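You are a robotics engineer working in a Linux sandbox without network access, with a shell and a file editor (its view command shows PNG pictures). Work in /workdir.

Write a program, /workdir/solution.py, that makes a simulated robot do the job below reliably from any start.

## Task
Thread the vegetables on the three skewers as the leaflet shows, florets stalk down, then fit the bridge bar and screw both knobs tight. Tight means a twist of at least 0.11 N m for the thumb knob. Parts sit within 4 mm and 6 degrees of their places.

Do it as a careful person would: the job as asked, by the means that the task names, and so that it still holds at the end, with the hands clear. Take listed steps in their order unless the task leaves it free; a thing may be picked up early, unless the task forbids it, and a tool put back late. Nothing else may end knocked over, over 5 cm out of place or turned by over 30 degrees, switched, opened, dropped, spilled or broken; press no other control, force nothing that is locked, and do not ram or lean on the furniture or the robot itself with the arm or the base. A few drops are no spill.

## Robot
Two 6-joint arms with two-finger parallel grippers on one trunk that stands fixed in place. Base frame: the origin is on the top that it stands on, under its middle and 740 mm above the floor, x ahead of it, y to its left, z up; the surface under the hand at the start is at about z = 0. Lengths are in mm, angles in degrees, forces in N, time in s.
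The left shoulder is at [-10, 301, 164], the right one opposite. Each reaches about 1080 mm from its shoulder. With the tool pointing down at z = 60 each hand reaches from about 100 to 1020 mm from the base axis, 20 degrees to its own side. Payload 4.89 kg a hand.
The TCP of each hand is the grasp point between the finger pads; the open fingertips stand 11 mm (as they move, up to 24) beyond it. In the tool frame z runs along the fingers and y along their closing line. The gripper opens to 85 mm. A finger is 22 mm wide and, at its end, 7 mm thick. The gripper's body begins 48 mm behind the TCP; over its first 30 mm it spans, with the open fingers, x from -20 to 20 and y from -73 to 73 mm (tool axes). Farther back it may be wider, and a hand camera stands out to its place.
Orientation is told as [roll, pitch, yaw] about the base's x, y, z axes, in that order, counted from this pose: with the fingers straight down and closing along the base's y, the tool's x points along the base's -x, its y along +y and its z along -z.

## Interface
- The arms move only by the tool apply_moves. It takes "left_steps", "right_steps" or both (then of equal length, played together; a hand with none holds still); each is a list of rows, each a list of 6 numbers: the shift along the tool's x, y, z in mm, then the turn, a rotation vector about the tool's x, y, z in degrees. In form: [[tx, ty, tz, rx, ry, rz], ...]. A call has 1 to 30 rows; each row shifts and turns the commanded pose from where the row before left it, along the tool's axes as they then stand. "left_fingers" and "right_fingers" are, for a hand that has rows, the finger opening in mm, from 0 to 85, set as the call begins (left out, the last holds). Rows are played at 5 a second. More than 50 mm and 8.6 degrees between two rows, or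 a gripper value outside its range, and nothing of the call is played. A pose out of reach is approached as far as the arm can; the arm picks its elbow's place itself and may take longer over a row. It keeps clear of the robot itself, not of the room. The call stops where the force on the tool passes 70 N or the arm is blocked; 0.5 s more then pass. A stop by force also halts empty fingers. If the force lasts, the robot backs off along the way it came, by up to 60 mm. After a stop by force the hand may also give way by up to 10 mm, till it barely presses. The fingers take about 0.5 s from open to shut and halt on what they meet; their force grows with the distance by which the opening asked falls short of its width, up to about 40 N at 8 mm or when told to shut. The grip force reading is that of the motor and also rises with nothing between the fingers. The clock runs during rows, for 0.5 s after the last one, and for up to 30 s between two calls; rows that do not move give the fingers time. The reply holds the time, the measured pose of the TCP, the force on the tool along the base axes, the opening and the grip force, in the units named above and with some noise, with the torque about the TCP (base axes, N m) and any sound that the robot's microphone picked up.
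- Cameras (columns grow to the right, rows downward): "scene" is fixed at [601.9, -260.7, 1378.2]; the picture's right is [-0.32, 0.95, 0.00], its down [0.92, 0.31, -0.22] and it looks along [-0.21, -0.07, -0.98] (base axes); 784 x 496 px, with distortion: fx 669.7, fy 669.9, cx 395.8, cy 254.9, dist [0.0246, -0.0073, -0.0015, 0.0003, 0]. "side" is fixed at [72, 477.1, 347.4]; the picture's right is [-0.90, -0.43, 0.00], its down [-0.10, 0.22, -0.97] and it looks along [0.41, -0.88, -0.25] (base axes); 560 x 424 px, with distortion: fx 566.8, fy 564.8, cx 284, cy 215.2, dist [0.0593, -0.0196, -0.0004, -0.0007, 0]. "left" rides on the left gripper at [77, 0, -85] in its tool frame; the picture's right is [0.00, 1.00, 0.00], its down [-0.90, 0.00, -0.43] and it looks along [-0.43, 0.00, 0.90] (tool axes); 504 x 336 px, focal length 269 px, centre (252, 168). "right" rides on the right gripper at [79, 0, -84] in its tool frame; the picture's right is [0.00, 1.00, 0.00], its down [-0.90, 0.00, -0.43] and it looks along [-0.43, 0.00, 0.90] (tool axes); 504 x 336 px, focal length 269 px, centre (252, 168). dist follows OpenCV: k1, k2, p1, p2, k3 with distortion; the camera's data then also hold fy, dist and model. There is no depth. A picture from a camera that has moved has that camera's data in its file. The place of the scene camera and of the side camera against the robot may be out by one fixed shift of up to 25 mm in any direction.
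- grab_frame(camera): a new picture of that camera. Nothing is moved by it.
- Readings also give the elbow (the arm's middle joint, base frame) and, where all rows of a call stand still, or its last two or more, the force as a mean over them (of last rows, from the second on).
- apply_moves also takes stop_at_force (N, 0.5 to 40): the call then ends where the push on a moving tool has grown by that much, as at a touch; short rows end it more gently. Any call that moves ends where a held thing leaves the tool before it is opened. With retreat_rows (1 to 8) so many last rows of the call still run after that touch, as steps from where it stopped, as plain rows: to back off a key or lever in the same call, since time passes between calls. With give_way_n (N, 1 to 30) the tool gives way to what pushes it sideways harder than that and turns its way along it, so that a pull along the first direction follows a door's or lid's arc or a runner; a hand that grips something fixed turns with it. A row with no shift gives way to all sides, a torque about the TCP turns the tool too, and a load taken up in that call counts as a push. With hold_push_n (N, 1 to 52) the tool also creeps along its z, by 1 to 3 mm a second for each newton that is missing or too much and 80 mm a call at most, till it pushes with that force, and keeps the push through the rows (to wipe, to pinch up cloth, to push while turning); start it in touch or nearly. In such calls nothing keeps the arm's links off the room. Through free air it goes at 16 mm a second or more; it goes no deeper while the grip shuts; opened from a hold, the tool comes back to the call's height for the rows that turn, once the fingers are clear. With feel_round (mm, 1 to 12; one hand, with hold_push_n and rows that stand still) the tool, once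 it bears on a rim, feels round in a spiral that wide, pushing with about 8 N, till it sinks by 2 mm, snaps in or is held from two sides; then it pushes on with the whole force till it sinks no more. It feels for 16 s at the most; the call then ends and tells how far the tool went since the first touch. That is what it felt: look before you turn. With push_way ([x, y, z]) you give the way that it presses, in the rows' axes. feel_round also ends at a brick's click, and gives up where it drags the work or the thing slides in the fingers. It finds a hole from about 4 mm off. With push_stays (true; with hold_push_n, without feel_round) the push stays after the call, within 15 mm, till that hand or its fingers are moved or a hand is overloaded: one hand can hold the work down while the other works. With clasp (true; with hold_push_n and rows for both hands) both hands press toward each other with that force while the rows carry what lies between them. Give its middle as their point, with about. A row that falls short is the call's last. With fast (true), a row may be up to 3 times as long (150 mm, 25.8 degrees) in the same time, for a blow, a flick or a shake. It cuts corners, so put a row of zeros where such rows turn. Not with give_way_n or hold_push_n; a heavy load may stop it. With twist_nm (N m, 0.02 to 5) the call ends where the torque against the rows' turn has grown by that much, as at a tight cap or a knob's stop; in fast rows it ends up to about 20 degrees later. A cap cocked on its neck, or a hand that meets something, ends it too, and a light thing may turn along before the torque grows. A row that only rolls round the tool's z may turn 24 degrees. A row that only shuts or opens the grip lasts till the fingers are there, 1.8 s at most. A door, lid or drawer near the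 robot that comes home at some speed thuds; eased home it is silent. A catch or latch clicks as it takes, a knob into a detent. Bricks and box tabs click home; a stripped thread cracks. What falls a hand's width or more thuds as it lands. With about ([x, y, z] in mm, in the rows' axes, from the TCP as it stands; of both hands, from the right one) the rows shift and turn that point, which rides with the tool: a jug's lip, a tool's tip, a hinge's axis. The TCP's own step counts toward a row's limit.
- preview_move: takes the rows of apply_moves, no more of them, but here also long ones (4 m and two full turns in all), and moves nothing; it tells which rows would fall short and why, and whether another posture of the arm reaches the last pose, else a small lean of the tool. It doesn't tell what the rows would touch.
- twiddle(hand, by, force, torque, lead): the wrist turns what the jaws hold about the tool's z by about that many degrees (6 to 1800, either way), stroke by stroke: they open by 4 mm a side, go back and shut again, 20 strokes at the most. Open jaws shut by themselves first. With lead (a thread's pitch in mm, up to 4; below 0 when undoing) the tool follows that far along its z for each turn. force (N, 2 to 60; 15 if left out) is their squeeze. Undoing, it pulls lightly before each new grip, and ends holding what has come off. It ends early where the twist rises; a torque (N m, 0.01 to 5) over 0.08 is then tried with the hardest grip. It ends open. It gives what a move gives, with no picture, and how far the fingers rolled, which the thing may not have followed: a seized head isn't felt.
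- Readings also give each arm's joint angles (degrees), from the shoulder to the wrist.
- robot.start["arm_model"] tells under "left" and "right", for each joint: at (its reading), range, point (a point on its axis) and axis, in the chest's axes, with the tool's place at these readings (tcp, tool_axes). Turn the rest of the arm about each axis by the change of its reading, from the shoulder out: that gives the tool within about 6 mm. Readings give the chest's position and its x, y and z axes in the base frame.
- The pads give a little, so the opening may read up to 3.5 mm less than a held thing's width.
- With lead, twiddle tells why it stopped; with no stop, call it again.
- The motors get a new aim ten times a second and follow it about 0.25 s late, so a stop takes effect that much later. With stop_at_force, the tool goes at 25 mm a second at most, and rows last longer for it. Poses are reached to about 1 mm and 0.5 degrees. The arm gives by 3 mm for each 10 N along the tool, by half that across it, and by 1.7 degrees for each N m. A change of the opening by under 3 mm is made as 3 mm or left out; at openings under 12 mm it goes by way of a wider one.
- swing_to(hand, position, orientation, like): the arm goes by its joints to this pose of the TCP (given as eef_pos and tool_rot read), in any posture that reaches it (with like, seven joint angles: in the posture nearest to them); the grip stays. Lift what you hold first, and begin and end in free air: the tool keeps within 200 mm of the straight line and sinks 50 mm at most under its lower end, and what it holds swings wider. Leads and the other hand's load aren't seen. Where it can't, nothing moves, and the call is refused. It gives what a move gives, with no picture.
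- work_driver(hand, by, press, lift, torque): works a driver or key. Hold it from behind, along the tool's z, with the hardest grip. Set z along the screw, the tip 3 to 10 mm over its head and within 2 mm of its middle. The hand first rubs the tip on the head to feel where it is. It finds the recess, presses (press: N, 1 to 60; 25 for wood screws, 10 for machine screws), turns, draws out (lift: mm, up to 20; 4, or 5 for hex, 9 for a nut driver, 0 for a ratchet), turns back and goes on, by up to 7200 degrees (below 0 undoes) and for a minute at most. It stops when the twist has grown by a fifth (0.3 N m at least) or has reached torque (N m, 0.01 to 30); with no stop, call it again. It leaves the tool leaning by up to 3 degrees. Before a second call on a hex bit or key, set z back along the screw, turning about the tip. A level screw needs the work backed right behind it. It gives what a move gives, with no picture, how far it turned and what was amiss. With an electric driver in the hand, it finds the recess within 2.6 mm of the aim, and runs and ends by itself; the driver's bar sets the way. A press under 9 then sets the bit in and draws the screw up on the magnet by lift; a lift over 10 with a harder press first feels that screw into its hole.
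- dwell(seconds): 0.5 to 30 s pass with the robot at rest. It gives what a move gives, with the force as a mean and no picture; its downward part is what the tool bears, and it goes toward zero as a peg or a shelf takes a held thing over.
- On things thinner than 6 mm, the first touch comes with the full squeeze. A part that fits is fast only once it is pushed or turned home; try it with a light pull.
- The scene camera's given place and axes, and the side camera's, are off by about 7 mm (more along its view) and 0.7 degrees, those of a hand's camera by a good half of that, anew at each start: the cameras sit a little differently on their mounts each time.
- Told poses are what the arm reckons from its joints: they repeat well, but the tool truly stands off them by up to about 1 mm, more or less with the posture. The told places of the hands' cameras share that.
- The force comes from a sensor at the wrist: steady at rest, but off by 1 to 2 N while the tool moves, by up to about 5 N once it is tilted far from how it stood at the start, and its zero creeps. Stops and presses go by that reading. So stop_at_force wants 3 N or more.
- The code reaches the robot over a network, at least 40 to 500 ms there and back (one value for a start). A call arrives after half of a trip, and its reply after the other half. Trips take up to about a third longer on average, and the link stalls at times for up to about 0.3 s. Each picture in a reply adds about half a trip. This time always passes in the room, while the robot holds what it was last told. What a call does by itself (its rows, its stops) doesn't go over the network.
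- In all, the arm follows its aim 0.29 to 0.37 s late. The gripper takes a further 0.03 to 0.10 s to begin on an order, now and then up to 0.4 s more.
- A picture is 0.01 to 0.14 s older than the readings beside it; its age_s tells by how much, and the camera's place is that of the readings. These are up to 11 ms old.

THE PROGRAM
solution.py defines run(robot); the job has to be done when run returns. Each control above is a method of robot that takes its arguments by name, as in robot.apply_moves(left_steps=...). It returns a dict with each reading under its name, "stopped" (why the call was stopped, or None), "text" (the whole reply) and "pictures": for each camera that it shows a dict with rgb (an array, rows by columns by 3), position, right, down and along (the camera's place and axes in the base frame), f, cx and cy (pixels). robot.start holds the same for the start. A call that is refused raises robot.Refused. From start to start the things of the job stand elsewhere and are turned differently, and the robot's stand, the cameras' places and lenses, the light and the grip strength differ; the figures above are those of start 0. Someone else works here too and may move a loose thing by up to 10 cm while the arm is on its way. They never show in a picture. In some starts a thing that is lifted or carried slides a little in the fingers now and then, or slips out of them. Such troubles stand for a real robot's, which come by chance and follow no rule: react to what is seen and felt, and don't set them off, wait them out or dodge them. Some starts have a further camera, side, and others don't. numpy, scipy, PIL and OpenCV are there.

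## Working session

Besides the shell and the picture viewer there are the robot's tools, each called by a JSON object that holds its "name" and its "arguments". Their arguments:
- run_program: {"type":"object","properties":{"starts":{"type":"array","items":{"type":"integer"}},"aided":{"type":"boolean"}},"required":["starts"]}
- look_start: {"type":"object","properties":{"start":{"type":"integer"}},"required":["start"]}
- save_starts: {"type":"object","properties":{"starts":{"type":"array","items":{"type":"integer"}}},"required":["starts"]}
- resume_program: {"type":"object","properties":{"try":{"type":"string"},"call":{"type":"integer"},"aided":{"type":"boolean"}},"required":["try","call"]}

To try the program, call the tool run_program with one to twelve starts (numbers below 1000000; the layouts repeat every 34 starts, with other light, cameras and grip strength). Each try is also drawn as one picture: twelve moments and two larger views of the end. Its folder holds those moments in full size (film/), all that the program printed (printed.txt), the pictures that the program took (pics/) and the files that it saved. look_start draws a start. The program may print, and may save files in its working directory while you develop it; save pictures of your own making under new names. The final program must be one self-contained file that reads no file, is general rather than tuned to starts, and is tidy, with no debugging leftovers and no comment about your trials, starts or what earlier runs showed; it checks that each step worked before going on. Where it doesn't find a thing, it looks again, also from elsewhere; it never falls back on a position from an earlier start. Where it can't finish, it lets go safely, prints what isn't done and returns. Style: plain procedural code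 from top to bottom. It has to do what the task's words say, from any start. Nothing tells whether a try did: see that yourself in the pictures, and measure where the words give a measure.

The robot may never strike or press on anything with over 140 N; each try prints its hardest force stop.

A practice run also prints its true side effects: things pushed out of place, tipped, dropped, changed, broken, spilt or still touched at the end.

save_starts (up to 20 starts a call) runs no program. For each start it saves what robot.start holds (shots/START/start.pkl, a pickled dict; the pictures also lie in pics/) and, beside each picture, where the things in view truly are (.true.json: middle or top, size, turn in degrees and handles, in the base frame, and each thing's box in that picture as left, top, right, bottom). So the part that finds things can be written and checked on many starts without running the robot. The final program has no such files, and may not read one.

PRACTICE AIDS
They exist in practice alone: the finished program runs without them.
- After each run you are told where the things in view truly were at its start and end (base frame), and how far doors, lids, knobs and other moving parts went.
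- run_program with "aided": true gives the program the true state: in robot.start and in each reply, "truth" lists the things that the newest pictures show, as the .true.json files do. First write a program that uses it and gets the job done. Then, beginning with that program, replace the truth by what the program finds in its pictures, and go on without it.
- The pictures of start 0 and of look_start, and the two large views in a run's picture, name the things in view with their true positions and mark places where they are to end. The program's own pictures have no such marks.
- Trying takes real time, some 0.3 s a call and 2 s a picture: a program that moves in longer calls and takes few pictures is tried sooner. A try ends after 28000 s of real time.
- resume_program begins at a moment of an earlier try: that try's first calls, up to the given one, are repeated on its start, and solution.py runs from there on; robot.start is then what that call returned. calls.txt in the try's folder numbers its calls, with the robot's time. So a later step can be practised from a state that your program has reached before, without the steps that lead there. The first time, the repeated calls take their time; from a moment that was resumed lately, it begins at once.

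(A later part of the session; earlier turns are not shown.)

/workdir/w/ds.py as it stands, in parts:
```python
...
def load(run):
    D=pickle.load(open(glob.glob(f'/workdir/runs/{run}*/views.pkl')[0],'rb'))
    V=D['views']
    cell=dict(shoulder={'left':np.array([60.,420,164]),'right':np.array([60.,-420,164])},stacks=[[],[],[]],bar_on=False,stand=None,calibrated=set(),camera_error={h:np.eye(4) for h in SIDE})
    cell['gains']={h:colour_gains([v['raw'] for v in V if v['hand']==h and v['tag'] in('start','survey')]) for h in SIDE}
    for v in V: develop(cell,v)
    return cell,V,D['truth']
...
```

{"name": "run_program", "arguments": {"starts": [123,128,129,130]}}

```text
start 123: the program ran to its end; ended at 1436 s after 702 calls; force stops 0; side effects: none; picture: runs/044_start123/film.png
truly, at the start (base frame, mm): roasting stand middle [376.0, -139.0, 62.0], turned 83.0 degrees; corn cob round middle [260.0, -203.0, 11.0], turned 161.0 degrees; pepper square middle [199.0, -298.0, 6.0], turned 23.0 degrees; courgette round middle [598.0, 111.0, 10.0], turned 151.0 degrees; cored floret middle [337.0, -310.0, 24.0], turned -35.0 degrees; courgette round middle [114.0, 80.0, 10.0], turned 27.0 degrees; cored floret middle [149.0, -233.0, 16.0], turned -11.0 degrees; corn cob round middle [214.0, -4.0, 11.0], turned 4.0 degrees; pepper square middle [560.0, -491.0, 6.0], turned 108.0 degrees; pepper square middle [468.0, -485.0, 6.0], turned 56.0 degrees; courgette round middle [182.0, -134.0, 10.0], turned -73.0 degrees; cored floret middle [200.0, -440.0, 16.0], turned -7.0 degrees; corn cob round middle [332.0, 223.0, 11.0], turned -100.0 degrees; bridge bar middle [467.0, -162.0, 5.0], turned -90.0 degrees; thumb knob middle [284.0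, -19.0, 9.0], turned 69.0 degrees; thumb knob middle [262.0, -78.0, 9.0], turned 37.0 degrees
truly, at the end (base frame, mm): roasting stand middle [372.0, -142.0, 62.0], turned 83.0 degrees; corn cob round middle [380.0, -77.0, 27.0], turned 62.0 degrees; pepper square middle [363.0, -207.0, 22.0], turned 83.0 degrees; courgette round middle [363.0, -208.0, 38.0], turned 49.0 degrees; cored floret middle [373.0, -143.0, 52.0], turned -141.0 degrees; courgette round middle [380.0, -76.0, 60.0], turned -47.0 degrees; cored floret middle [362.0, -207.0, 64.0], turned -121.0 degrees; corn cob round middle [371.0, -142.0, 79.0], turned 79.0 degrees; pepper square middle [371.0, -142.0, 96.0], turned -7.0 degrees; pepper square middle [379.0, -77.0, 44.0], turned 83.0 degrees; courgette round middle [372.0, -142.0, 26.0], turned 15.0 degrees; cored floret middle [381.0, -76.0, 86.0], turned -15.0 degrees; corn cob round middle [364.0, -207.0, 91.0], turned -20.0 degrees; bridge bar middle [371.0, -141.0, 107.0], turned -97.0 degrees; thumb knob middle [363.0, -208.0, 120.0], turned -58.0 degrees; thumb knob middle [380.0, -77.0, 120.0], turned 157.0 degrees
Done: all threaded, the bar is on and both knobs are tight.

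start 128: the program ran to its end; ended at 1366 s after 670 calls; force stops 0; side effects: none; picture: runs/044_start128/film.png
truly, at the start (base frame, mm): roasting stand middle [351.0, -143.0, 62.0], turned -97.0 degrees; corn cob round middle [306.0, 167.0, 16.0], turned 157.0 degrees; pepper square middle [193.0, -73.0, 6.0], turned 31.0 degrees; courgette round middle [192.0, -1.0, 10.0], turned 140.0 degrees; cored floret middle [118.0, -261.0, 16.0], turned -165.0 degrees; courgette round middle [494.0, -45.0, 10.0], turned -63.0 degrees; cored floret middle [373.0, -416.0, 24.0], turned 158.0 degrees; corn cob round middle [142.0, 76.0, 11.0], turned -15.0 degrees; pepper square middle [446.0, -320.0, 14.0], turned -48.0 degrees; pepper square middle [142.0, -167.0, 6.0], turned -178.0 degrees; courgette round middle [383.0, 67.0, 18.0], turned 131.0 degrees; cored floret middle [193.0, -384.0, 16.0], turned 40.0 degrees; corn cob round middle [584.0, 154.0, 11.0], turned 42.0 degrees; bridge bar middle [470.0, -173.0, 5.0], turned -79.0 degrees; thumb knob middle [236.0, -288.0, 9.0], turned -59.0 degrees; thumb knob middle [256.0, -225.0, 9.0], turned 162.0 degrees
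truly, at the end (base frame, mm): roasting stand middle [348.0, -142.0, 62.0], turned -96.0 degrees; corn cob round middle [355.0, -76.0, 27.0], turned -100.0 degrees; pepper square middle [341.0, -208.0, 22.0], turned -95.0 degrees; courgette round middle [355.0, -76.0, 60.0], turned -148.0 degrees; cored floret middle [356.0, -76.0, 86.0], turned 83.0 degrees; courgette round middle [348.0, -141.0, 26.0], turned -156.0 degrees; cored floret middle [349.0, -143.0, 52.0], turned 66.0 degrees; corn cob round middle [348.0, -142.0, 79.0], turned 44.0 degrees; pepper square middle [355.0, -75.0, 44.0], turned -5.0 degrees; pepper square middle [348.0, -141.0, 96.0], turned 172.0 degrees; courgette round middle [341.0, -207.0, 38.0], turned -147.0 degrees; cored floret middle [340.0, -207.0, 64.0], turned 117.0 degrees; corn cob round middle [341.0, -206.0, 91.0], turned 104.0 degrees; bridge bar middle [348.0, -141.0, 107.0], turned 84.0 degrees; thumb knob middle [341.0, -207.0, 120.0], turned 170.0 degrees; thumb knob middle [356.0, -76.0, 120.0], turned 1.0 degrees
Done: all threaded, the bar is on and both knobs are tight.

start 129: the program ran to its end; ended at 1197 s after 601 calls; force stops 0; side effects: none; picture: runs/044_start129/film.png
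truly, at the start (base frame, mm): roasting stand middle [373.0, -154.0, 62.0], turned -91.0 degrees; corn cob round middle [186.0, -4.0, 11.0], turned -119.0 degrees; pepper square middle [197.0, -367.0, 6.0], turned 89.0 degrees; courgette round middle [302.0, 3.0, 16.0], turned 59.0 degrees; cored floret middle [142.0, -205.0, 16.0], turned -175.0 degrees; courgette round middle [333.0, 100.0, 18.0], turned 92.0 degrees; cored floret middle [487.0, -256.0, 16.0], turned 61.0 degrees; corn cob round middle [249.0, 167.0, 17.0], turned 145.0 degrees; pepper square middle [210.0, -164.0, 6.0], turned 138.0 degrees; pepper square middle [535.0, -411.0, 6.0], turned 63.0 degrees; courgette round middle [546.0, 158.0, 10.0], turned 80.0 degrees; cored floret middle [278.0, -497.0, 16.0], turned 126.0 degrees; corn cob round middle [510.0, 237.0, 11.0], turned 94.0 degrees; bridge bar middle [486.0, -139.0, 5.0], turned -104.0 degrees; thumb knob middle [217.0, -312.0, 9.0], turned 142.0 degrees; thumb knob middle [279.0, -175.0, 9.0], turned 99.0 degrees
truly, at the end (base frame, mm): roasting stand middle [371.0, -153.0, 62.0], turned -91.0 degrees; corn cob round middle [372.0, -154.0, 79.0], turned -24.0 degrees; pepper square middle [371.0, -154.0, 96.0], turned 179.0 degrees; courgette round middle [372.0, -154.0, 26.0], turned 125.0 degrees; cored floret middle [369.0, -220.0, 64.0], turned 117.0 degrees; courgette round middle [373.0, -87.0, 60.0], turned -168.0 degrees; cored floret middle [371.0, -154.0, 52.0], turned 148.0 degrees; corn cob round middle [373.0, -86.0, 27.0], turned -125.0 degrees; pepper square middle [369.0, -220.0, 22.0], turned 179.0 degrees; pepper square middle [372.0, -88.0, 44.0], turned -91.0 degrees; courgette round middle [369.0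, -219.0, 38.0], turned 154.0 degrees; cored floret middle [373.0, -88.0, 86.0], turned -106.0 degrees; corn cob round middle [370.0, -219.0, 91.0], turned -180.0 degrees; bridge bar middle [371.0, -153.0, 107.0], turned -91.0 degrees; thumb knob middle [369.0, -219.0, 120.0], turned -164.0 degrees; thumb knob middle [373.0, -87.0, 120.0], turned 111.0 degrees
Done: all threaded, the bar is on and both knobs are tight.

start 130: the program ran to its end; ended at 1291 s after 606 calls; force stops 0; side effects: none; picture: runs/044_start130/film.png
truly, at the start (base frame, mm): roasting stand middle [368.0, -140.0, 62.0], turned -90.0 degrees; corn cob round middle [372.0, 141.0, 19.0], turned 77.0 degrees; pepper square middle [420.0, -487.0, 6.0], turned -119.0 degrees; courgette round middle [386.0, 70.0, 16.0], turned 107.0 degrees; cored floret middle [136.0, -272.0, 16.0], turned 116.0 degrees; courgette round middle [249.0, -195.0, 10.0], turned -113.0 degrees; cored floret middle [418.0, -406.0, 24.0], turned 31.0 degrees; corn cob round middle [464.0, -25.0, 11.0], turned -90.0 degrees; pepper square middle [404.0, -300.0, 14.0], turned 122.0 degrees; pepper square middle [147.0, -150.0, 6.0], turned -129.0 degrees; courgette round middle [553.0, 159.0, 10.0], turned -103.0 degrees; cored floret middle [580.0, -443.0, 16.0], turned -26.0 degrees; corn cob round middle [280.0, 163.0, 19.0], turned -70.0 degrees; bridge bar middle [462.0, -146.0, 5.0], turned -80.0 degrees; thumb knob middle [198.0, -24.0, 9.0], turned 18.0 degrees; thumb knob middle [218.0, -84.0, 9.0], turned -114.0 degrees
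truly, at the end (base frame, mm): roasting stand middle [366.0, -138.0, 62.0], turned -91.0 degrees; corn cob round middle [367.0, -138.0, 79.0], turned -1.0 degrees; pepper square middle [367.0, -139.0, 96.0], turned 87.0 degrees; courgette round middle [366.0, -203.0, 38.0], turned 19.0 degrees; cored floret middle [365.0, -205.0, 64.0], turned -150.0 degrees; courgette round middle [367.0, -138.0, 26.0], turned 168.0 degrees; cored floret middle [367.0, -138.0, 52.0], turned -172.0 degrees; corn cob round middle [367.0, -72.0, 27.0], turned 171.0 degrees; pepper square middle [367.0, -205.0, 22.0], turned -180.0 degrees; pepper square middle [368.0, -72.0, 44.0], turned 178.0 degrees; courgette round middle [368.0, -73.0, 60.0], turned -25.0 degrees; cored floret middle [367.0, -72.0, 86.0], turned 84.0 degrees; corn cob round middle [366.0, -204.0, 91.0], turned -157.0 degrees; bridge bar middle [366.0, -138.0, 107.0], turned -91.0 degrees; thumb knob middle [365.0, -204.0, 120.0], turned 67.0 degrees; thumb knob middle [367.0, -72.0, 120.0], turned 68.0 degrees
Done: all threaded, the bar is on and both knobs are tight.
```

View /workdir/runs/044_start123/film.png

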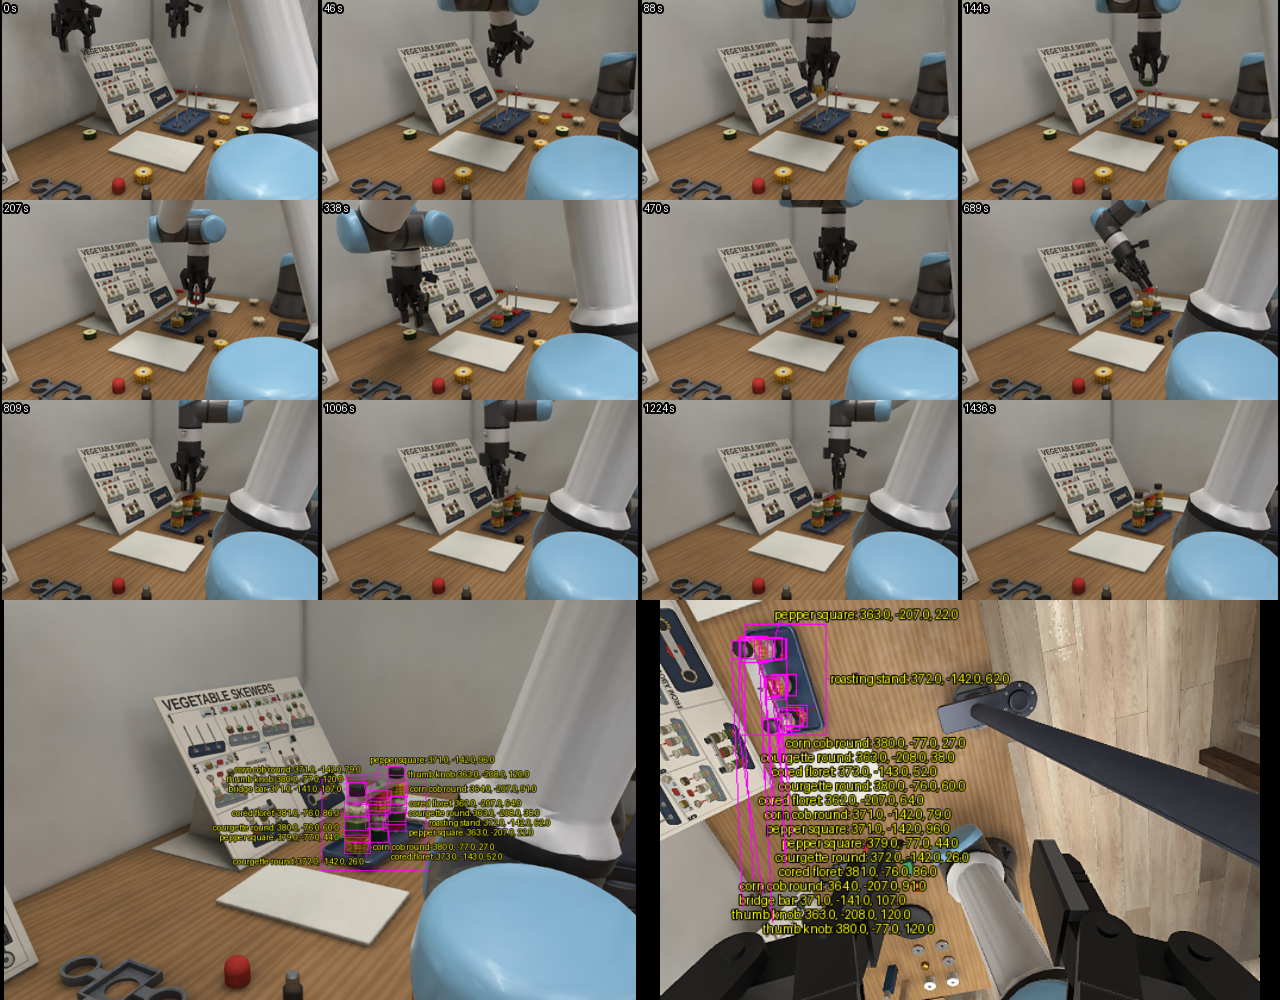

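```bash
cd /workdir; ls runs/044_start123/film | tr '\n' ' '; ls runs/044_start123/pics | sed -n '1,40p' | grep png | tr '\n' ' '; python - <<'E'
import json,glob
for n in range(34):
    for f in glob.glob(f'/workdir/shots/{n}/pics/*.true.json'):
        d=json.load(open(f));d=d if isinstance(d,list) else d.get('things',d)
        s=[t for t in d if t['name'].startswith('roast')]
        if s: print(n,s[0]['yaw'],end='; ');break
print(s[0])
E
```

```text
00_0s.png 01_46s.png 02_88s.png 03_144s.png 04_207s.png 05_338s.png 06_470s.png 07_689s.png 08_809s.png 09_1006s.png 10_1224s.png 11_1436s.png 000_left.png 000_right.png 000_scene.png 000_side.png 006_left.png 010_left.png 013_left.png 017_left.png 020_left.png 024_left.png 027_left.png 031_left.png 035_left.png 038_left.png 042_left.png 045_left.png 049_left.png 052_left.png 056_left.png 060_left.png 0 -101.0; 1 -88.0; 2 -90.0; 3 -98.0; 4 -90.0; 5 -85.0; 6 -85.0; 7 -95.0; 8 -90.0; 9 -90.0; 10 90.0; 11 -94.0; 12 -90.0; 13 -90.0; 14 -86.0; 15 -90.0; 16 -81.0; 17 -87.0; 18 -90.0; 19 -87.0; 20 -90.0; 21 83.0; 22 -90.0; 23 -90.0; 24 -90.0; 25 -81.0; 26 -97.0; 27 -91.0; 28 -90.0; 29 -88.0; 30 -89.0; 31 -95.0; 32 -89.0; 33 -91.0; {'name': 'roasting stand', 'centre': [338.0, -163.0, 62.0], 'size': [210.0, 100.0, 124.0], 'yaw': -91.0, 'tilt': 0, 'foot_top_z': [0.0, 124.0], 'box': [271, 217, 386, 270]}
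```

```bash
cd /workdir; python - <<'E'
import glob,json,cv2,numpy as np
rows=[]
for r,c,yaw in(('044_start123',(376,-139),83),('044_start129',(373,-154),-91)):
    best=[]
    for f in sorted(glob.glob(f'runs/{r}/pics/0[3-9]*_left.png'))[:16]:
        d=json.load(open(f[:-3]+'json'));R=np.array([d['right'],d['down'],d['along']]);p=(np.array([*c,20])-d['position'])@R.T
        u=d['f']*p[:2]/p[2]+[d['cx'],d['cy']]
        if p[2]>0 and 110<u[0]<394 and 50<u[1]<215: best.append((p[2],f,u))
    rows.append(np.hstack([cv2.resize(cv2.getRectSubPix(cv2.imread(f),(250,190),tuple(u)),None,fx=2,fy=2,interpolation=cv2.INTER_CUBIC) for _,f,u in sorted(best,key=lambda b:b[0])[:3]]))
cv2.imwrite('w/b.png',np.vstack(rows))
E
```

```text
(no output)
```

View /workdir/w/b.png

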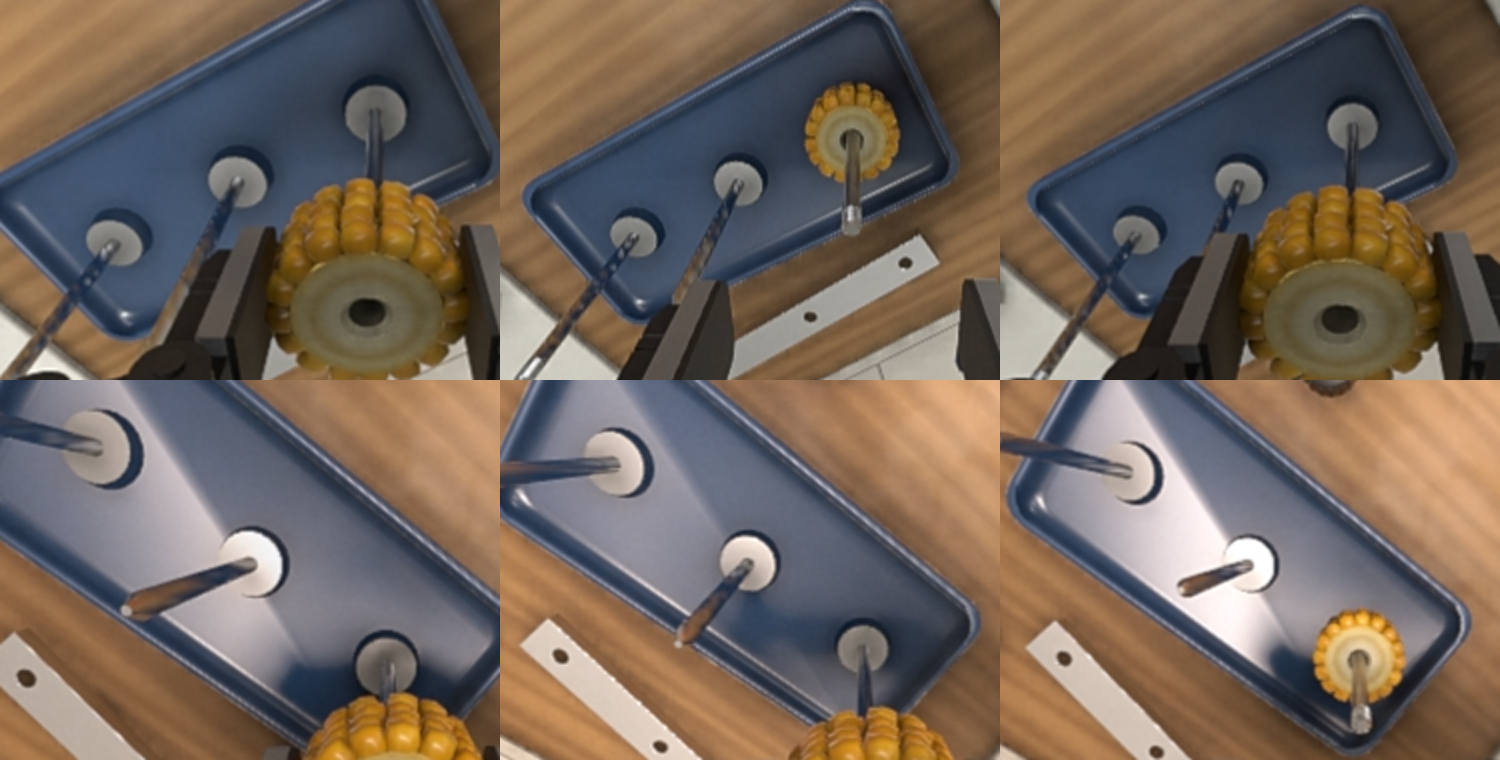

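{"name": "run_program", "arguments": {"starts": [131,133,135,104,105,107]}}

```text
start 131: the program ran to its end; ended at 1377 s after 602 calls; force stops 0; side effects: none; picture: runs/045_start131/film.png
truly, at the start (base frame, mm): roasting stand middle [379.0, -115.0, 62.0], turned -88.0 degrees; corn cob round middle [140.0, 84.0, 11.0], turned -82.0 degrees; pepper square middle [191.0, -133.0, 6.0], turned -179.0 degrees; courgette round middle [100.0, -75.0, 10.0], turned 59.0 degrees; cored floret middle [170.0, -269.0, 16.0], turned -20.0 degrees; courgette round middle [298.0, 223.0, 10.0], turned 55.0 degrees; cored floret middle [209.0, -462.0, 16.0], turned 93.0 degrees; corn cob round middle [446.0, 181.0, 15.0], turned -40.0 degrees; pepper square middle [319.0, -281.0, 14.0], turned 4.0 degrees; pepper square middle [267.0, -192.0, 6.0], turned 119.0 degrees; courgette round middle [302.0, 50.0, 18.0], turned 127.0 degrees; cored floret middle [423.0, -469.0, 16.0], turned 175.0 degrees; corn cob round middle [467.0, 76.0, 19.0], turned -94.0 degrees; bridge bar middle [468.0, -140.0, 5.0], turned -94.0 degrees; thumb knob middle [272.0, -76.0, 9.0], turned -169.0 degrees; thumb knob middle [189.0, -194.0, 9.0], turned 148.0 degrees
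truly, at the end (base frame, mm): roasting stand middle [373.0, -112.0, 62.0], turned -89.0 degrees; corn cob round middle [375.0, -178.0, 91.0], turned -167.0 degrees; pepper square middle [371.0, -45.0, 44.0], turned 3.0 degrees; courgette round middle [371.0, -47.0, 60.0], turned -19.0 degrees; cored floret middle [373.0, -112.0, 52.0], turned -119.0 degrees; courgette round middle [375.0, -179.0, 38.0], turned 151.0 degrees; cored floret middle [371.0, -46.0, 86.0], turned -7.0 degrees; corn cob round middle [372.0, -112.0, 79.0], turned 15.0 degrees; pepper square middle [374.0, -179.0, 22.0], turned -90.0 degrees; pepper square middle [372.0, -112.0, 96.0], turned -91.0 degrees; courgette round middle [373.0, -113.0, 26.0], turned -170.0 degrees; cored floret middle [374.0, -179.0, 64.0], turned -62.0 degrees; corn cob round middle [371.0, -45.0, 27.0], turned -155.0 degrees; bridge bar middle [372.0, -112.0, 107.0], turned 91.0 degrees; thumb knob middle [371.0, -46.0, 120.0], turned 166.0 degrees; thumb knob middle [375.0, -178.0, 120.0], turned -42.0 degrees
Done: all threaded, the bar is on and both knobs are tight.

start 133: the program ran to its end; ended at 1260 s after 647 calls; force stops 0; side effects: none; picture: runs/045_start133/film.png
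truly, at the start (base frame, mm): roasting stand middle [332.0, -164.0, 62.0], turned -95.0 degrees; corn cob round middle [475.0, 56.0, 11.0], turned 124.0 degrees; pepper square middle [181.0, -346.0, 6.0], turned 51.0 degrees; courgette round middle [171.0, 15.0, 14.0], turned 173.0 degrees; cored floret middle [567.0, -420.0, 16.0], turned -4.0 degrees; courgette round middle [473.0, -22.0, 10.0], turned 154.0 degrees; cored floret middle [428.0, -486.0, 16.0], turned -50.0 degrees; corn cob round middle [296.0, 233.0, 11.0], turned 119.0 degrees; pepper square middle [138.0, -214.0, 6.0], turned 139.0 degrees; pepper square middle [259.0, -340.0, 14.0], turned 47.0 degrees; courgette round middle [463.0, -170.0, 10.0], turned -13.0 degrees; cored floret middle [358.0, -318.0, 24.0], turned -70.0 degrees; corn cob round middle [289.0, 30.0, 19.0], turned 51.0 degrees; bridge bar middle [431.0, -168.0, 5.0], turned -84.0 degrees; thumb knob middle [144.0, -134.0, 9.0], turned -180.0 degrees; thumb knob middle [208.0, -158.0, 9.0], turned 132.0 degrees
truly, at the end (base frame, mm): roasting stand middle [329.0, -162.0, 62.0], turned -96.0 degrees; corn cob round middle [328.0, -162.0, 79.0], turned -155.0 degrees; pepper square middle [329.0, -162.0, 96.0], turned 85.0 degrees; courgette round middle [335.0, -95.0, 60.0], turned -95.0 degrees; cored floret middle [336.0, -95.0, 86.0], turned -106.0 degrees; courgette round middle [323.0, -227.0, 38.0], turned -133.0 degrees; cored floret middle [321.0, -227.0, 64.0], turned 162.0 degrees; corn cob round middle [322.0, -228.0, 91.0], turned 28.0 degrees; pepper square middle [335.0, -96.0, 44.0], turned 173.0 degrees; pepper square middle [322.0, -227.0, 22.0], turned -94.0 degrees; courgette round middle [329.0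, -162.0, 26.0], turned -109.0 degrees; cored floret middle [328.0, -162.0, 52.0], turned -158.0 degrees; corn cob round middle [335.0, -96.0, 27.0], turned 144.0 degrees; bridge bar middle [328.0, -161.0, 107.0], turned -96.0 degrees; thumb knob middle [322.0, -227.0, 120.0], turned -65.0 degrees; thumb knob middle [335.0, -96.0, 120.0], turned -67.0 degrees
Done: all threaded, the bar is on and both knobs are tight.

start 135: the program ran to its end; ended at 1749 s after 794 calls; force stops 0; side effects: none; picture: runs/045_start135/film.png
truly, at the start (base frame, mm): roasting stand middle [338.0, -163.0, 62.0], turned -91.0 degrees; corn cob round middle [184.0, 84.0, 11.0], turned -174.0 degrees; pepper square middle [296.0, -327.0, 14.0], turned -90.0 degrees; courgette round middle [317.0, 232.0, 10.0], turned -173.0 degrees; cored floret middle [185.0, -218.0, 16.0], turned -78.0 degrees; courgette round middle [303.0, -12.0, 17.0], turned -133.0 degrees; cored floret middle [460.0, -222.0, 18.0], turned 78.0 degrees; corn cob round middle [198.0, -139.0, 11.0], turned 53.0 degrees; pepper square middle [261.0, -470.0, 6.0], turned 5.0 degrees; pepper square middle [191.0, -345.0, 6.0], turned 116.0 degrees; courgette round middle [439.0, 235.0, 10.0], turned 168.0 degrees; cored floret middle [562.0, -407.0, 16.0], turned 3.0 degrees; corn cob round middle [386.0, 85.0, 19.0], turned -21.0 degrees; bridge bar middle [454.0, -141.0, 5.0], turned -67.0 degrees; thumb knob middle [182.0, -13.0, 9.0], turned 126.0 degrees; thumb knob middle [361.0, -498.0, 9.0], turned 89.0 degrees
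truly, at the end (base frame, mm): roasting stand middle [336.0, -162.0, 62.0], turned -91.0 degrees; corn cob round middle [335.0, -163.0, 79.0], turned 102.0 degrees; pepper square middle [335.0, -229.0, 22.0], turned 0.0 degrees; courgette round middle [334.0, -228.0, 38.0], turned -89.0 degrees; cored floret middle [335.0, -228.0, 64.0], turned -144.0 degrees; courgette round middle [336.0, -163.0, 26.0], turned -73.0 degrees; cored floret middle [336.0, -161.0, 52.0], turned 159.0 degrees; corn cob round middle [337.0, -97.0, 27.0], turned 134.0 degrees; pepper square middle [335.0, -163.0, 96.0], turned -92.0 degrees; pepper square middle [336.0, -97.0, 44.0], turned 178.0 degrees; courgette round middle [337.0, -95.0, 60.0], turned 86.0 degrees; cored floret middle [337.0, -96.0, 86.0], turned 97.0 degrees; corn cob round middle [334.0, -227.0, 91.0], turned 76.0 degrees; bridge bar middle [335.0, -163.0, 107.0], turned -91.0 degrees; thumb knob middle [335.0, -228.0, 120.0], turned -164.0 degrees; thumb knob middle [337.0, -96.0, 120.0], turned 103.0 degrees
Done: all threaded, the bar is on and both knobs are tight.

start 104: the program ran to its end; ended at 1299 s after 625 calls; force stops 0; side effects: none; picture: runs/045_start104/film.png
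truly, at the start (base frame, mm): roasting stand middle [359.0, -118.0, 62.0], turned -90.0 degrees; corn cob round middle [460.0, -27.0, 11.0], turned 166.0 degrees; pepper square middle [296.0, -327.0, 14.0], turned -90.0 degrees; courgette round middle [482.0, 235.0, 10.0], turned -28.0 degrees; cored floret middle [532.0, -428.0, 16.0], turned -172.0 degrees; courgette round middle [405.0, 91.0, 18.0], turned 4.0 degrees; cored floret middle [271.0, -425.0, 24.0], turned -171.0 degrees; corn cob round middle [197.0, 92.0, 11.0], turned 93.0 degrees; pepper square middle [239.0, -226.0, 6.0], turned -94.0 degrees; pepper square middle [464.0, -480.0, 6.0], turned -32.0 degrees; courgette round middle [194.0, -49.0, 10.0], turned 93.0 degrees; cored floret middle [486.0, -250.0, 16.0], turned -162.0 degrees; corn cob round middle [399.0, 188.0, 11.0], turned -36.0 degrees; bridge bar middle [468.0, -140.0, 5.0], turned -90.0 degrees; thumb knob middle [260.0, -75.0, 9.0], turned 22.0 degrees; thumb knob middle [161.0, -144.0, 9.0], turned -122.0 degrees
truly, at the end (base frame, mm): roasting stand middle [358.0, -114.0, 62.0], turned -90.0 degrees; corn cob round middle [357.0, -49.0, 27.0], turned 62.0 degrees; pepper square middle [358.0, -48.0, 44.0], turned 88.0 degrees; courgette round middle [358.0, -48.0, 60.0], turned -112.0 degrees; cored floret middle [359.0, -181.0, 64.0], turned -83.0 degrees; courgette round middle [358.0, -114.0, 26.0], turned -90.0 degrees; cored floret middle [358.0, -48.0, 86.0], turned 87.0 degrees; corn cob round middle [358.0, -114.0, 79.0], turned -164.0 degrees; pepper square middle [358.0, -180.0, 22.0], turned -2.0 degrees; pepper square middle [358.0, -114.0, 96.0], turned 0.0 degrees; courgette round middle [358.0, -181.0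, 38.0], turned 1.0 degrees; cored floret middle [359.0, -114.0, 52.0], turned -64.0 degrees; corn cob round middle [358.0, -180.0, 91.0], turned 170.0 degrees; bridge bar middle [358.0, -114.0, 107.0], turned 90.0 degrees; thumb knob middle [358.0, -48.0, 120.0], turned 68.0 degrees; thumb knob middle [358.0, -180.0, 120.0], turned 126.0 degrees
Done: all threaded, the bar is on and both knobs are tight.

start 105: the program ran to its end; ended at 1468 s after 587 calls; force stops 0; side effects: none; picture: runs/045_start105/film.png
truly, at the start (base frame, mm): roasting stand middle [345.0, -155.0, 62.0], turned -98.0 degrees; corn cob round middle [179.0, -93.0, 11.0], turned -121.0 degrees; pepper square middle [300.0, -349.0, 14.0], turned -86.0 degrees; courgette round middle [103.0, 1.0, 10.0], turned -115.0 degrees; cored floret middle [249.0, -436.0, 17.0], turned -101.0 degrees; courgette round middle [554.0, 217.0, 10.0], turned 179.0 degrees; cored floret middle [400.0, -482.0, 16.0], turned 40.0 degrees; corn cob round middle [530.0, 120.0, 11.0], turned -122.0 degrees; pepper square middle [164.0, -284.0, 6.0], turned -106.0 degrees; pepper square middle [493.0, -296.0, 12.0], turned -80.0 degrees; courgette round middle [321.0, 115.0, 18.0], turned -127.0 degrees; cored floret middle [362.0, -326.0, 24.0], turned -77.0 degrees; corn cob round middle [347.0, 47.0, 19.0], turned -75.0 degrees; bridge bar middle [477.0, -159.0, 5.0], turned -79.0 degrees; thumb knob middle [343.0, 205.0, 9.0], turned -117.0 degrees; thumb knob middle [212.0, -182.0, 9.0], turned 129.0 degrees
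truly, at the end (base frame, mm): roasting stand middle [343.0, -152.0, 62.0], turned -98.0 degrees; corn cob round middle [352.0, -87.0, 27.0], turned -40.0 degrees; pepper square middle [343.0, -154.0, 96.0], turned -98.0 degrees; courgette round middle [333.0, -217.0, 38.0], turned 138.0 degrees; cored floret middle [353.0, -87.0, 86.0], turned -136.0 degrees; courgette round middle [351.0, -87.0, 60.0], turned 73.0 degrees; cored floret middle [334.0, -218.0, 64.0], turned -38.0 degrees; corn cob round middle [332.0, -218.0, 91.0], turned 140.0 degrees; pepper square middle [352.0, -86.0, 44.0], turned -8.0 degrees; pepper square middle [333.0, -217.0, 22.0], turned 174.0 degrees; courgette round middle [343.0, -152.0, 26.0], turned 102.0 degrees; cored floret middle [343.0, -151.0, 52.0], turned 142.0 degrees; corn cob round middle [342.0, -153.0, 79.0], turned 16.0 degrees; bridge bar middle [343.0, -153.0, 107.0], turned -98.0 degrees; thumb knob middle [334.0, -218.0, 120.0], turned -70.0 degrees; thumb knob middle [352.0, -87.0, 120.0], turned -35.0 degrees
Done: all threaded, the bar is on and both knobs are tight.

start 107: the program ran to its end; ended at 1726 s after 728 calls; force stops 0; side effects: none; picture: runs/045_start107/film.png
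truly, at the start (base frame, mm): roasting stand middle [296.0, -193.0, 62.0], turned -85.0 degrees; corn cob round middle [448.0, 47.0, 17.0], turned 25.0 degrees; pepper square middle [168.0, -293.0, 6.0], turned 76.0 degrees; courgette round middle [192.0, -114.0, 10.0], turned 69.0 degrees; cored floret middle [139.0, -201.0, 16.0], turned 29.0 degrees; courgette round middle [215.0, 93.0, 18.0], turned -13.0 degrees; cored floret middle [61.0, -243.0, 16.0], turned -78.0 degrees; corn cob round middle [359.0, 86.0, 19.0], turned -55.0 degrees; pepper square middle [377.0, -545.0, 6.0], turned -103.0 degrees; pepper square middle [268.0, -343.0, 14.0], turned -83.0 degrees; courgette round middle [132.0, 10.0, 10.0], turned 151.0 degrees; cored floret middle [164.0, -380.0, 16.0], turned -120.0 degrees; corn cob round middle [190.0, 176.0, 11.0], turned -27.0 degrees; bridge bar middle [403.0, -190.0, 5.0], turned -86.0 degrees; thumb knob middle [120.0, -53.0, 9.0], turned 101.0 degrees; thumb knob middle [71.0, -116.0, 9.0], turned -93.0 degrees
truly, at the end (base frame, mm): roasting stand middle [294.0, -192.0, 62.0], turned -85.0 degrees; corn cob round middle [288.0, -127.0, 27.0], turned 131.0 degrees; pepper square middle [289.0, -126.0, 44.0], turned 97.0 degrees; courgette round middle [295.0, -192.0, 26.0], turned 179.0 degrees; cored floret middle [295.0, -191.0, 52.0], turned 128.0 degrees; courgette round middle [288.0, -126.0, 60.0], turned -140.0 degrees; cored floret middle [287.0, -126.0, 86.0], turned -138.0 degrees; corn cob round middle [295.0, -192.0, 79.0], turned 39.0 degrees; pepper square middle [294.0, -192.0, 96.0], turned -175.0 degrees; pepper square middle [300.0, -257.0, 22.0], turned 8.0 degrees; courgette round middle [301.0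, -257.0, 38.0], turned -100.0 degrees; cored floret middle [300.0, -258.0, 64.0], turned -126.0 degrees; corn cob round middle [300.0, -256.0, 91.0], turned -108.0 degrees; bridge bar middle [294.0, -191.0, 107.0], turned -85.0 degrees; thumb knob middle [300.0, -257.0, 120.0], turned 48.0 degrees; thumb knob middle [288.0, -126.0, 120.0], turned -51.0 degrees
Done: all threaded, the bar is on and both knobs are tight.
```

```bash
cd /workdir; md5sum solution.py w/final_1.py runs/04[45]_*/solution.py | cut -c1-32 | sort | uniq -c; sed -n '1,3p;60,63p' runs/045_start135/calls.txt | cut -c1-330; tail -22 runs/045_start135/calls.txt | head -5 | cut -c1-400; for r in runs/04[45]_*; do echo "$r left:$(grep -c 'held thing left' $r/calls.txt) thud:$(grep -ci thud $r/calls.txt) crack:$(grep -ci crack $r/calls.txt) blocked:$(grep -ci blocked $r/calls.txt) $(cat $r/printed.txt | head -2)"; done; ls runs/045_start135/pics | tail -4; cat runs/045_start135/pics/$(ls runs/045_start135/pics | grep json | tail -1) | head -c 500
```

```text
     12 82ff9624be2c62cb16552712cfa5b1a2
1 0.3 s preview_move
2 5.1 s apply_moves
3 5.5 s preview_move
60 89.5 s preview_move
61 93.0 s apply_moves
62 93.3 s grab_frame
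63 95.9 s apply_moves
773 1717.5 s apply_moves
774 1718.7 s apply_moves
775 1720.0 s apply_moves
776 1721.1 s apply_moves
777 1722.3 s apply_moves
runs/044_start123 left:0 thud:0 crack:0 blocked:0 Done: all threaded, the bar is on and both knobs are tight.
runs/044_start128 left:0 thud:0 crack:0 blocked:0 Done: all threaded, the bar is on and both knobs are tight.
runs/044_start129 left:0 thud:0 crack:0 blocked:0 Done: all threaded, the bar is on and both knobs are tight.
runs/044_start130 left:0 thud:0 crack:0 blocked:0 Done: all threaded, the bar is on and both knobs are tight.
runs/045_start104 left:0 thud:0 crack:0 blocked:0 Done: all threaded, the bar is on and both knobs are tight.
runs/045_start105 left:0 thud:0 crack:0 blocked:0 Done: all threaded, the bar is on and both knobs are tight.
runs/045_start107 left:0 thud:0 crack:0 blocked:0 Done: all threaded, the bar is on and both knobs are tight.
runs/045_start131 left:0 thud:0 crack:0 blocked:0 Done: all threaded, the bar is on and both knobs are tight.
runs/045_start133 left:0 thud:0 crack:0 blocked:0 Done: all threaded, the bar is on and both knobs are tight.
runs/045_start135 left:0 thud:0 crack:0 blocked:0 Done: all threaded, the bar is on and both knobs are tight.
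743_left.json
743_left.png
801_left.json
801_left.png
{"position": [337.9, -18.9, 273.3], "right": [0.9999, -0.0153, -0.0004], "down": [-0.0136, -0.9025, 0.4304], "along": [-0.0069, -0.4304, -0.9026], "f": 269.1, "cx": 252.0, "cy": 168.0, "age_s": 0.025}
```

```bash
cd /workdir; cat > w/t_pick.py <<'E'
import glob,json,cv2,numpy as np,os
runs=sorted(glob.glob('runs/04[45]_*'));ends=[];rows=[]
for r in runs:
    F=sorted(glob.glob(r+'/pics/*_left.png')+glob.glob(r+'/pics/*_right.png'),key=lambda f:int(os.path.basename(f).split('_')[0]))
    D=[json.load(open(f[:-3]+'json')) for f in F]
    tcp=[]
    for d in D:
        a,dn=np.array(d['along']),np.array(d['down']);x=-.43*a-.9*dn;z=.9*a-.43*dn
        tcp.append(np.array(d['position'])-78*x+85*z)
    tcp=np.array(tcp);picks=[k for k in range(len(F)) if tcp[k,2]<52]
    print(r[9:],len(picks),'picks; twiddles',open(r+'/calls.txt').read().count('twiddle'))
    rows.append(np.hstack([cv2.resize(cv2.imread(F[k])[130:,149:355],(76,76),interpolation=cv2.INTER_AREA) for k in picks]+[np.zeros((76,76,3),'u1')]*(21-len(picks))))
    cv2.putText(rows[-1],r[14:],(1535,45),0,.7,(255,255,255),2)
    json.dump(dict(F=F,picks=picks,tcp=tcp.tolist()),open('w/picks_%s.json'%r[14:],'w'))
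cv2.imwrite('w/b.png',np.vstack(rows))
E
python w/t_pick.py; python -c "
import cv2;print(cv2.imread('/workdir/runs/045_start135/film/'+sorted(__import__('os').listdir('/workdir/runs/045_start135/film'))[-1]).shape)"
```

```text
start123 15 picks; twiddles 8
start128 15 picks; twiddles 8
start129 15 picks; twiddles 8
start130 15 picks; twiddles 7
start104 16 picks; twiddles 7
start105 15 picks; twiddles 7
start107 18 picks; twiddles 7
start131 16 picks; twiddles 8
start133 17 picks; twiddles 8
start135 18 picks; twiddles 8
(400, 640, 3)
```

View /workdir/w/b.png

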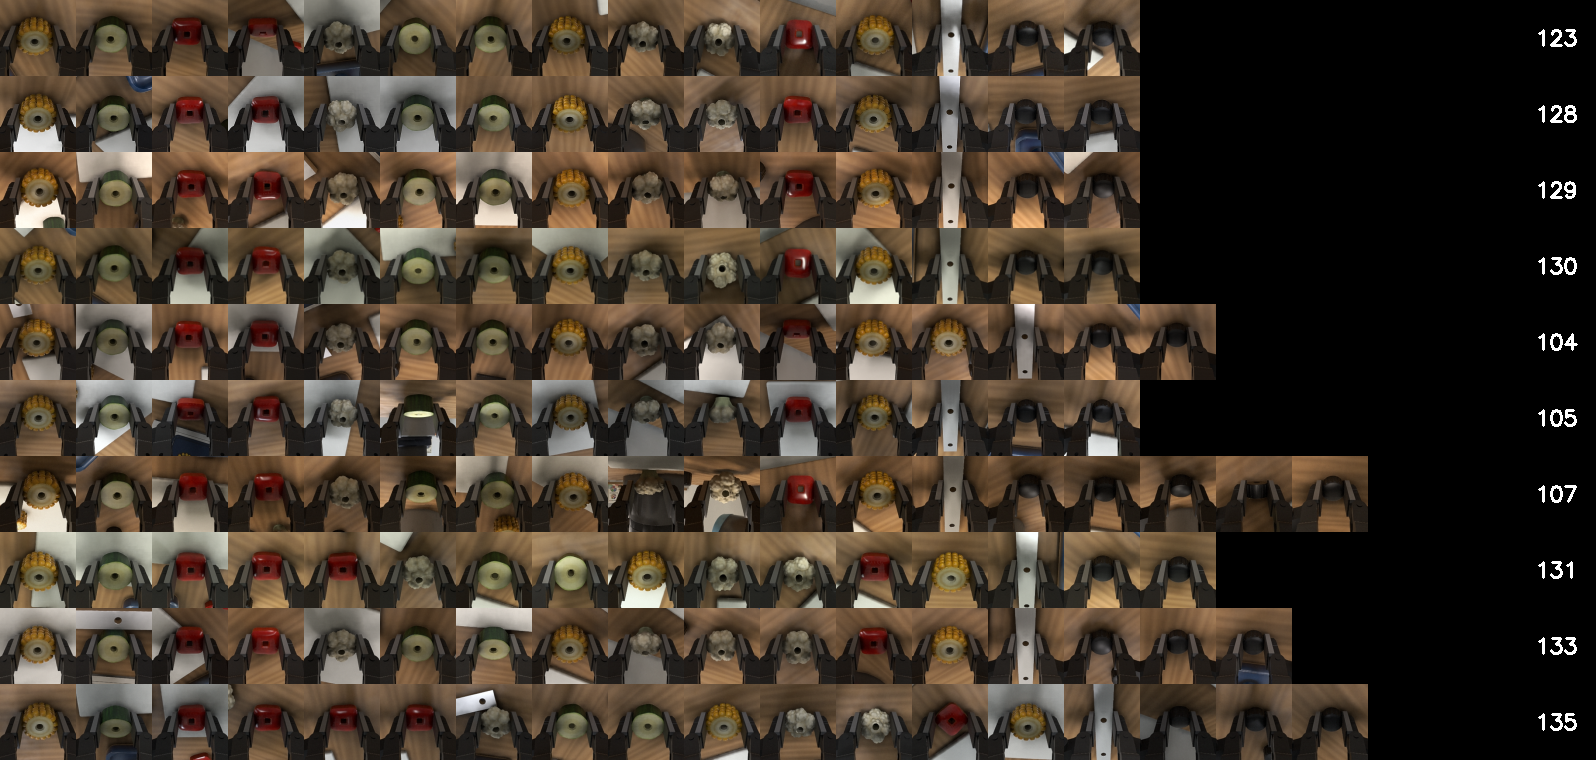

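```bash
cd /workdir; cat > w/t1.py <<'E'
import json,cv2,numpy as np,os
rows=[]
for s,ks in (('104',[11]),('107',[13,14,15,16]),('131',[2,3]),('133',[8,9,14,15]),('135',[2,3,4,15,16])):
    d=json.load(open(f'w/picks_{s}.json'));F,P,T=d['F'],d['picks'],np.array(d['tcp'])
    for k in ks:
        idx=list(range(P[k],min(P[k]+6,P[k+1])));ims=[]
        for i in idx:
            im=cv2.resize(cv2.imread(F[i]),(252,168),interpolation=cv2.INTER_AREA)
            cv2.putText(im,'%s p%d #%s %s'%(s,k,os.path.basename(F[i]).split('_')[0],T[i].round().astype(int).tolist()),(2,12),0,.4,(0,255,255),1);ims.append(im)
        rows.append(np.hstack(ims+[np.zeros((168,252,3),'u1')]*(6-len(ims))))
cv2.imwrite('w/a.png',np.vstack(rows[:7]));cv2.imwrite('w/b.png',np.vstack(rows[7:]))
E
python w/t1.py
```

```text
(no output)
```

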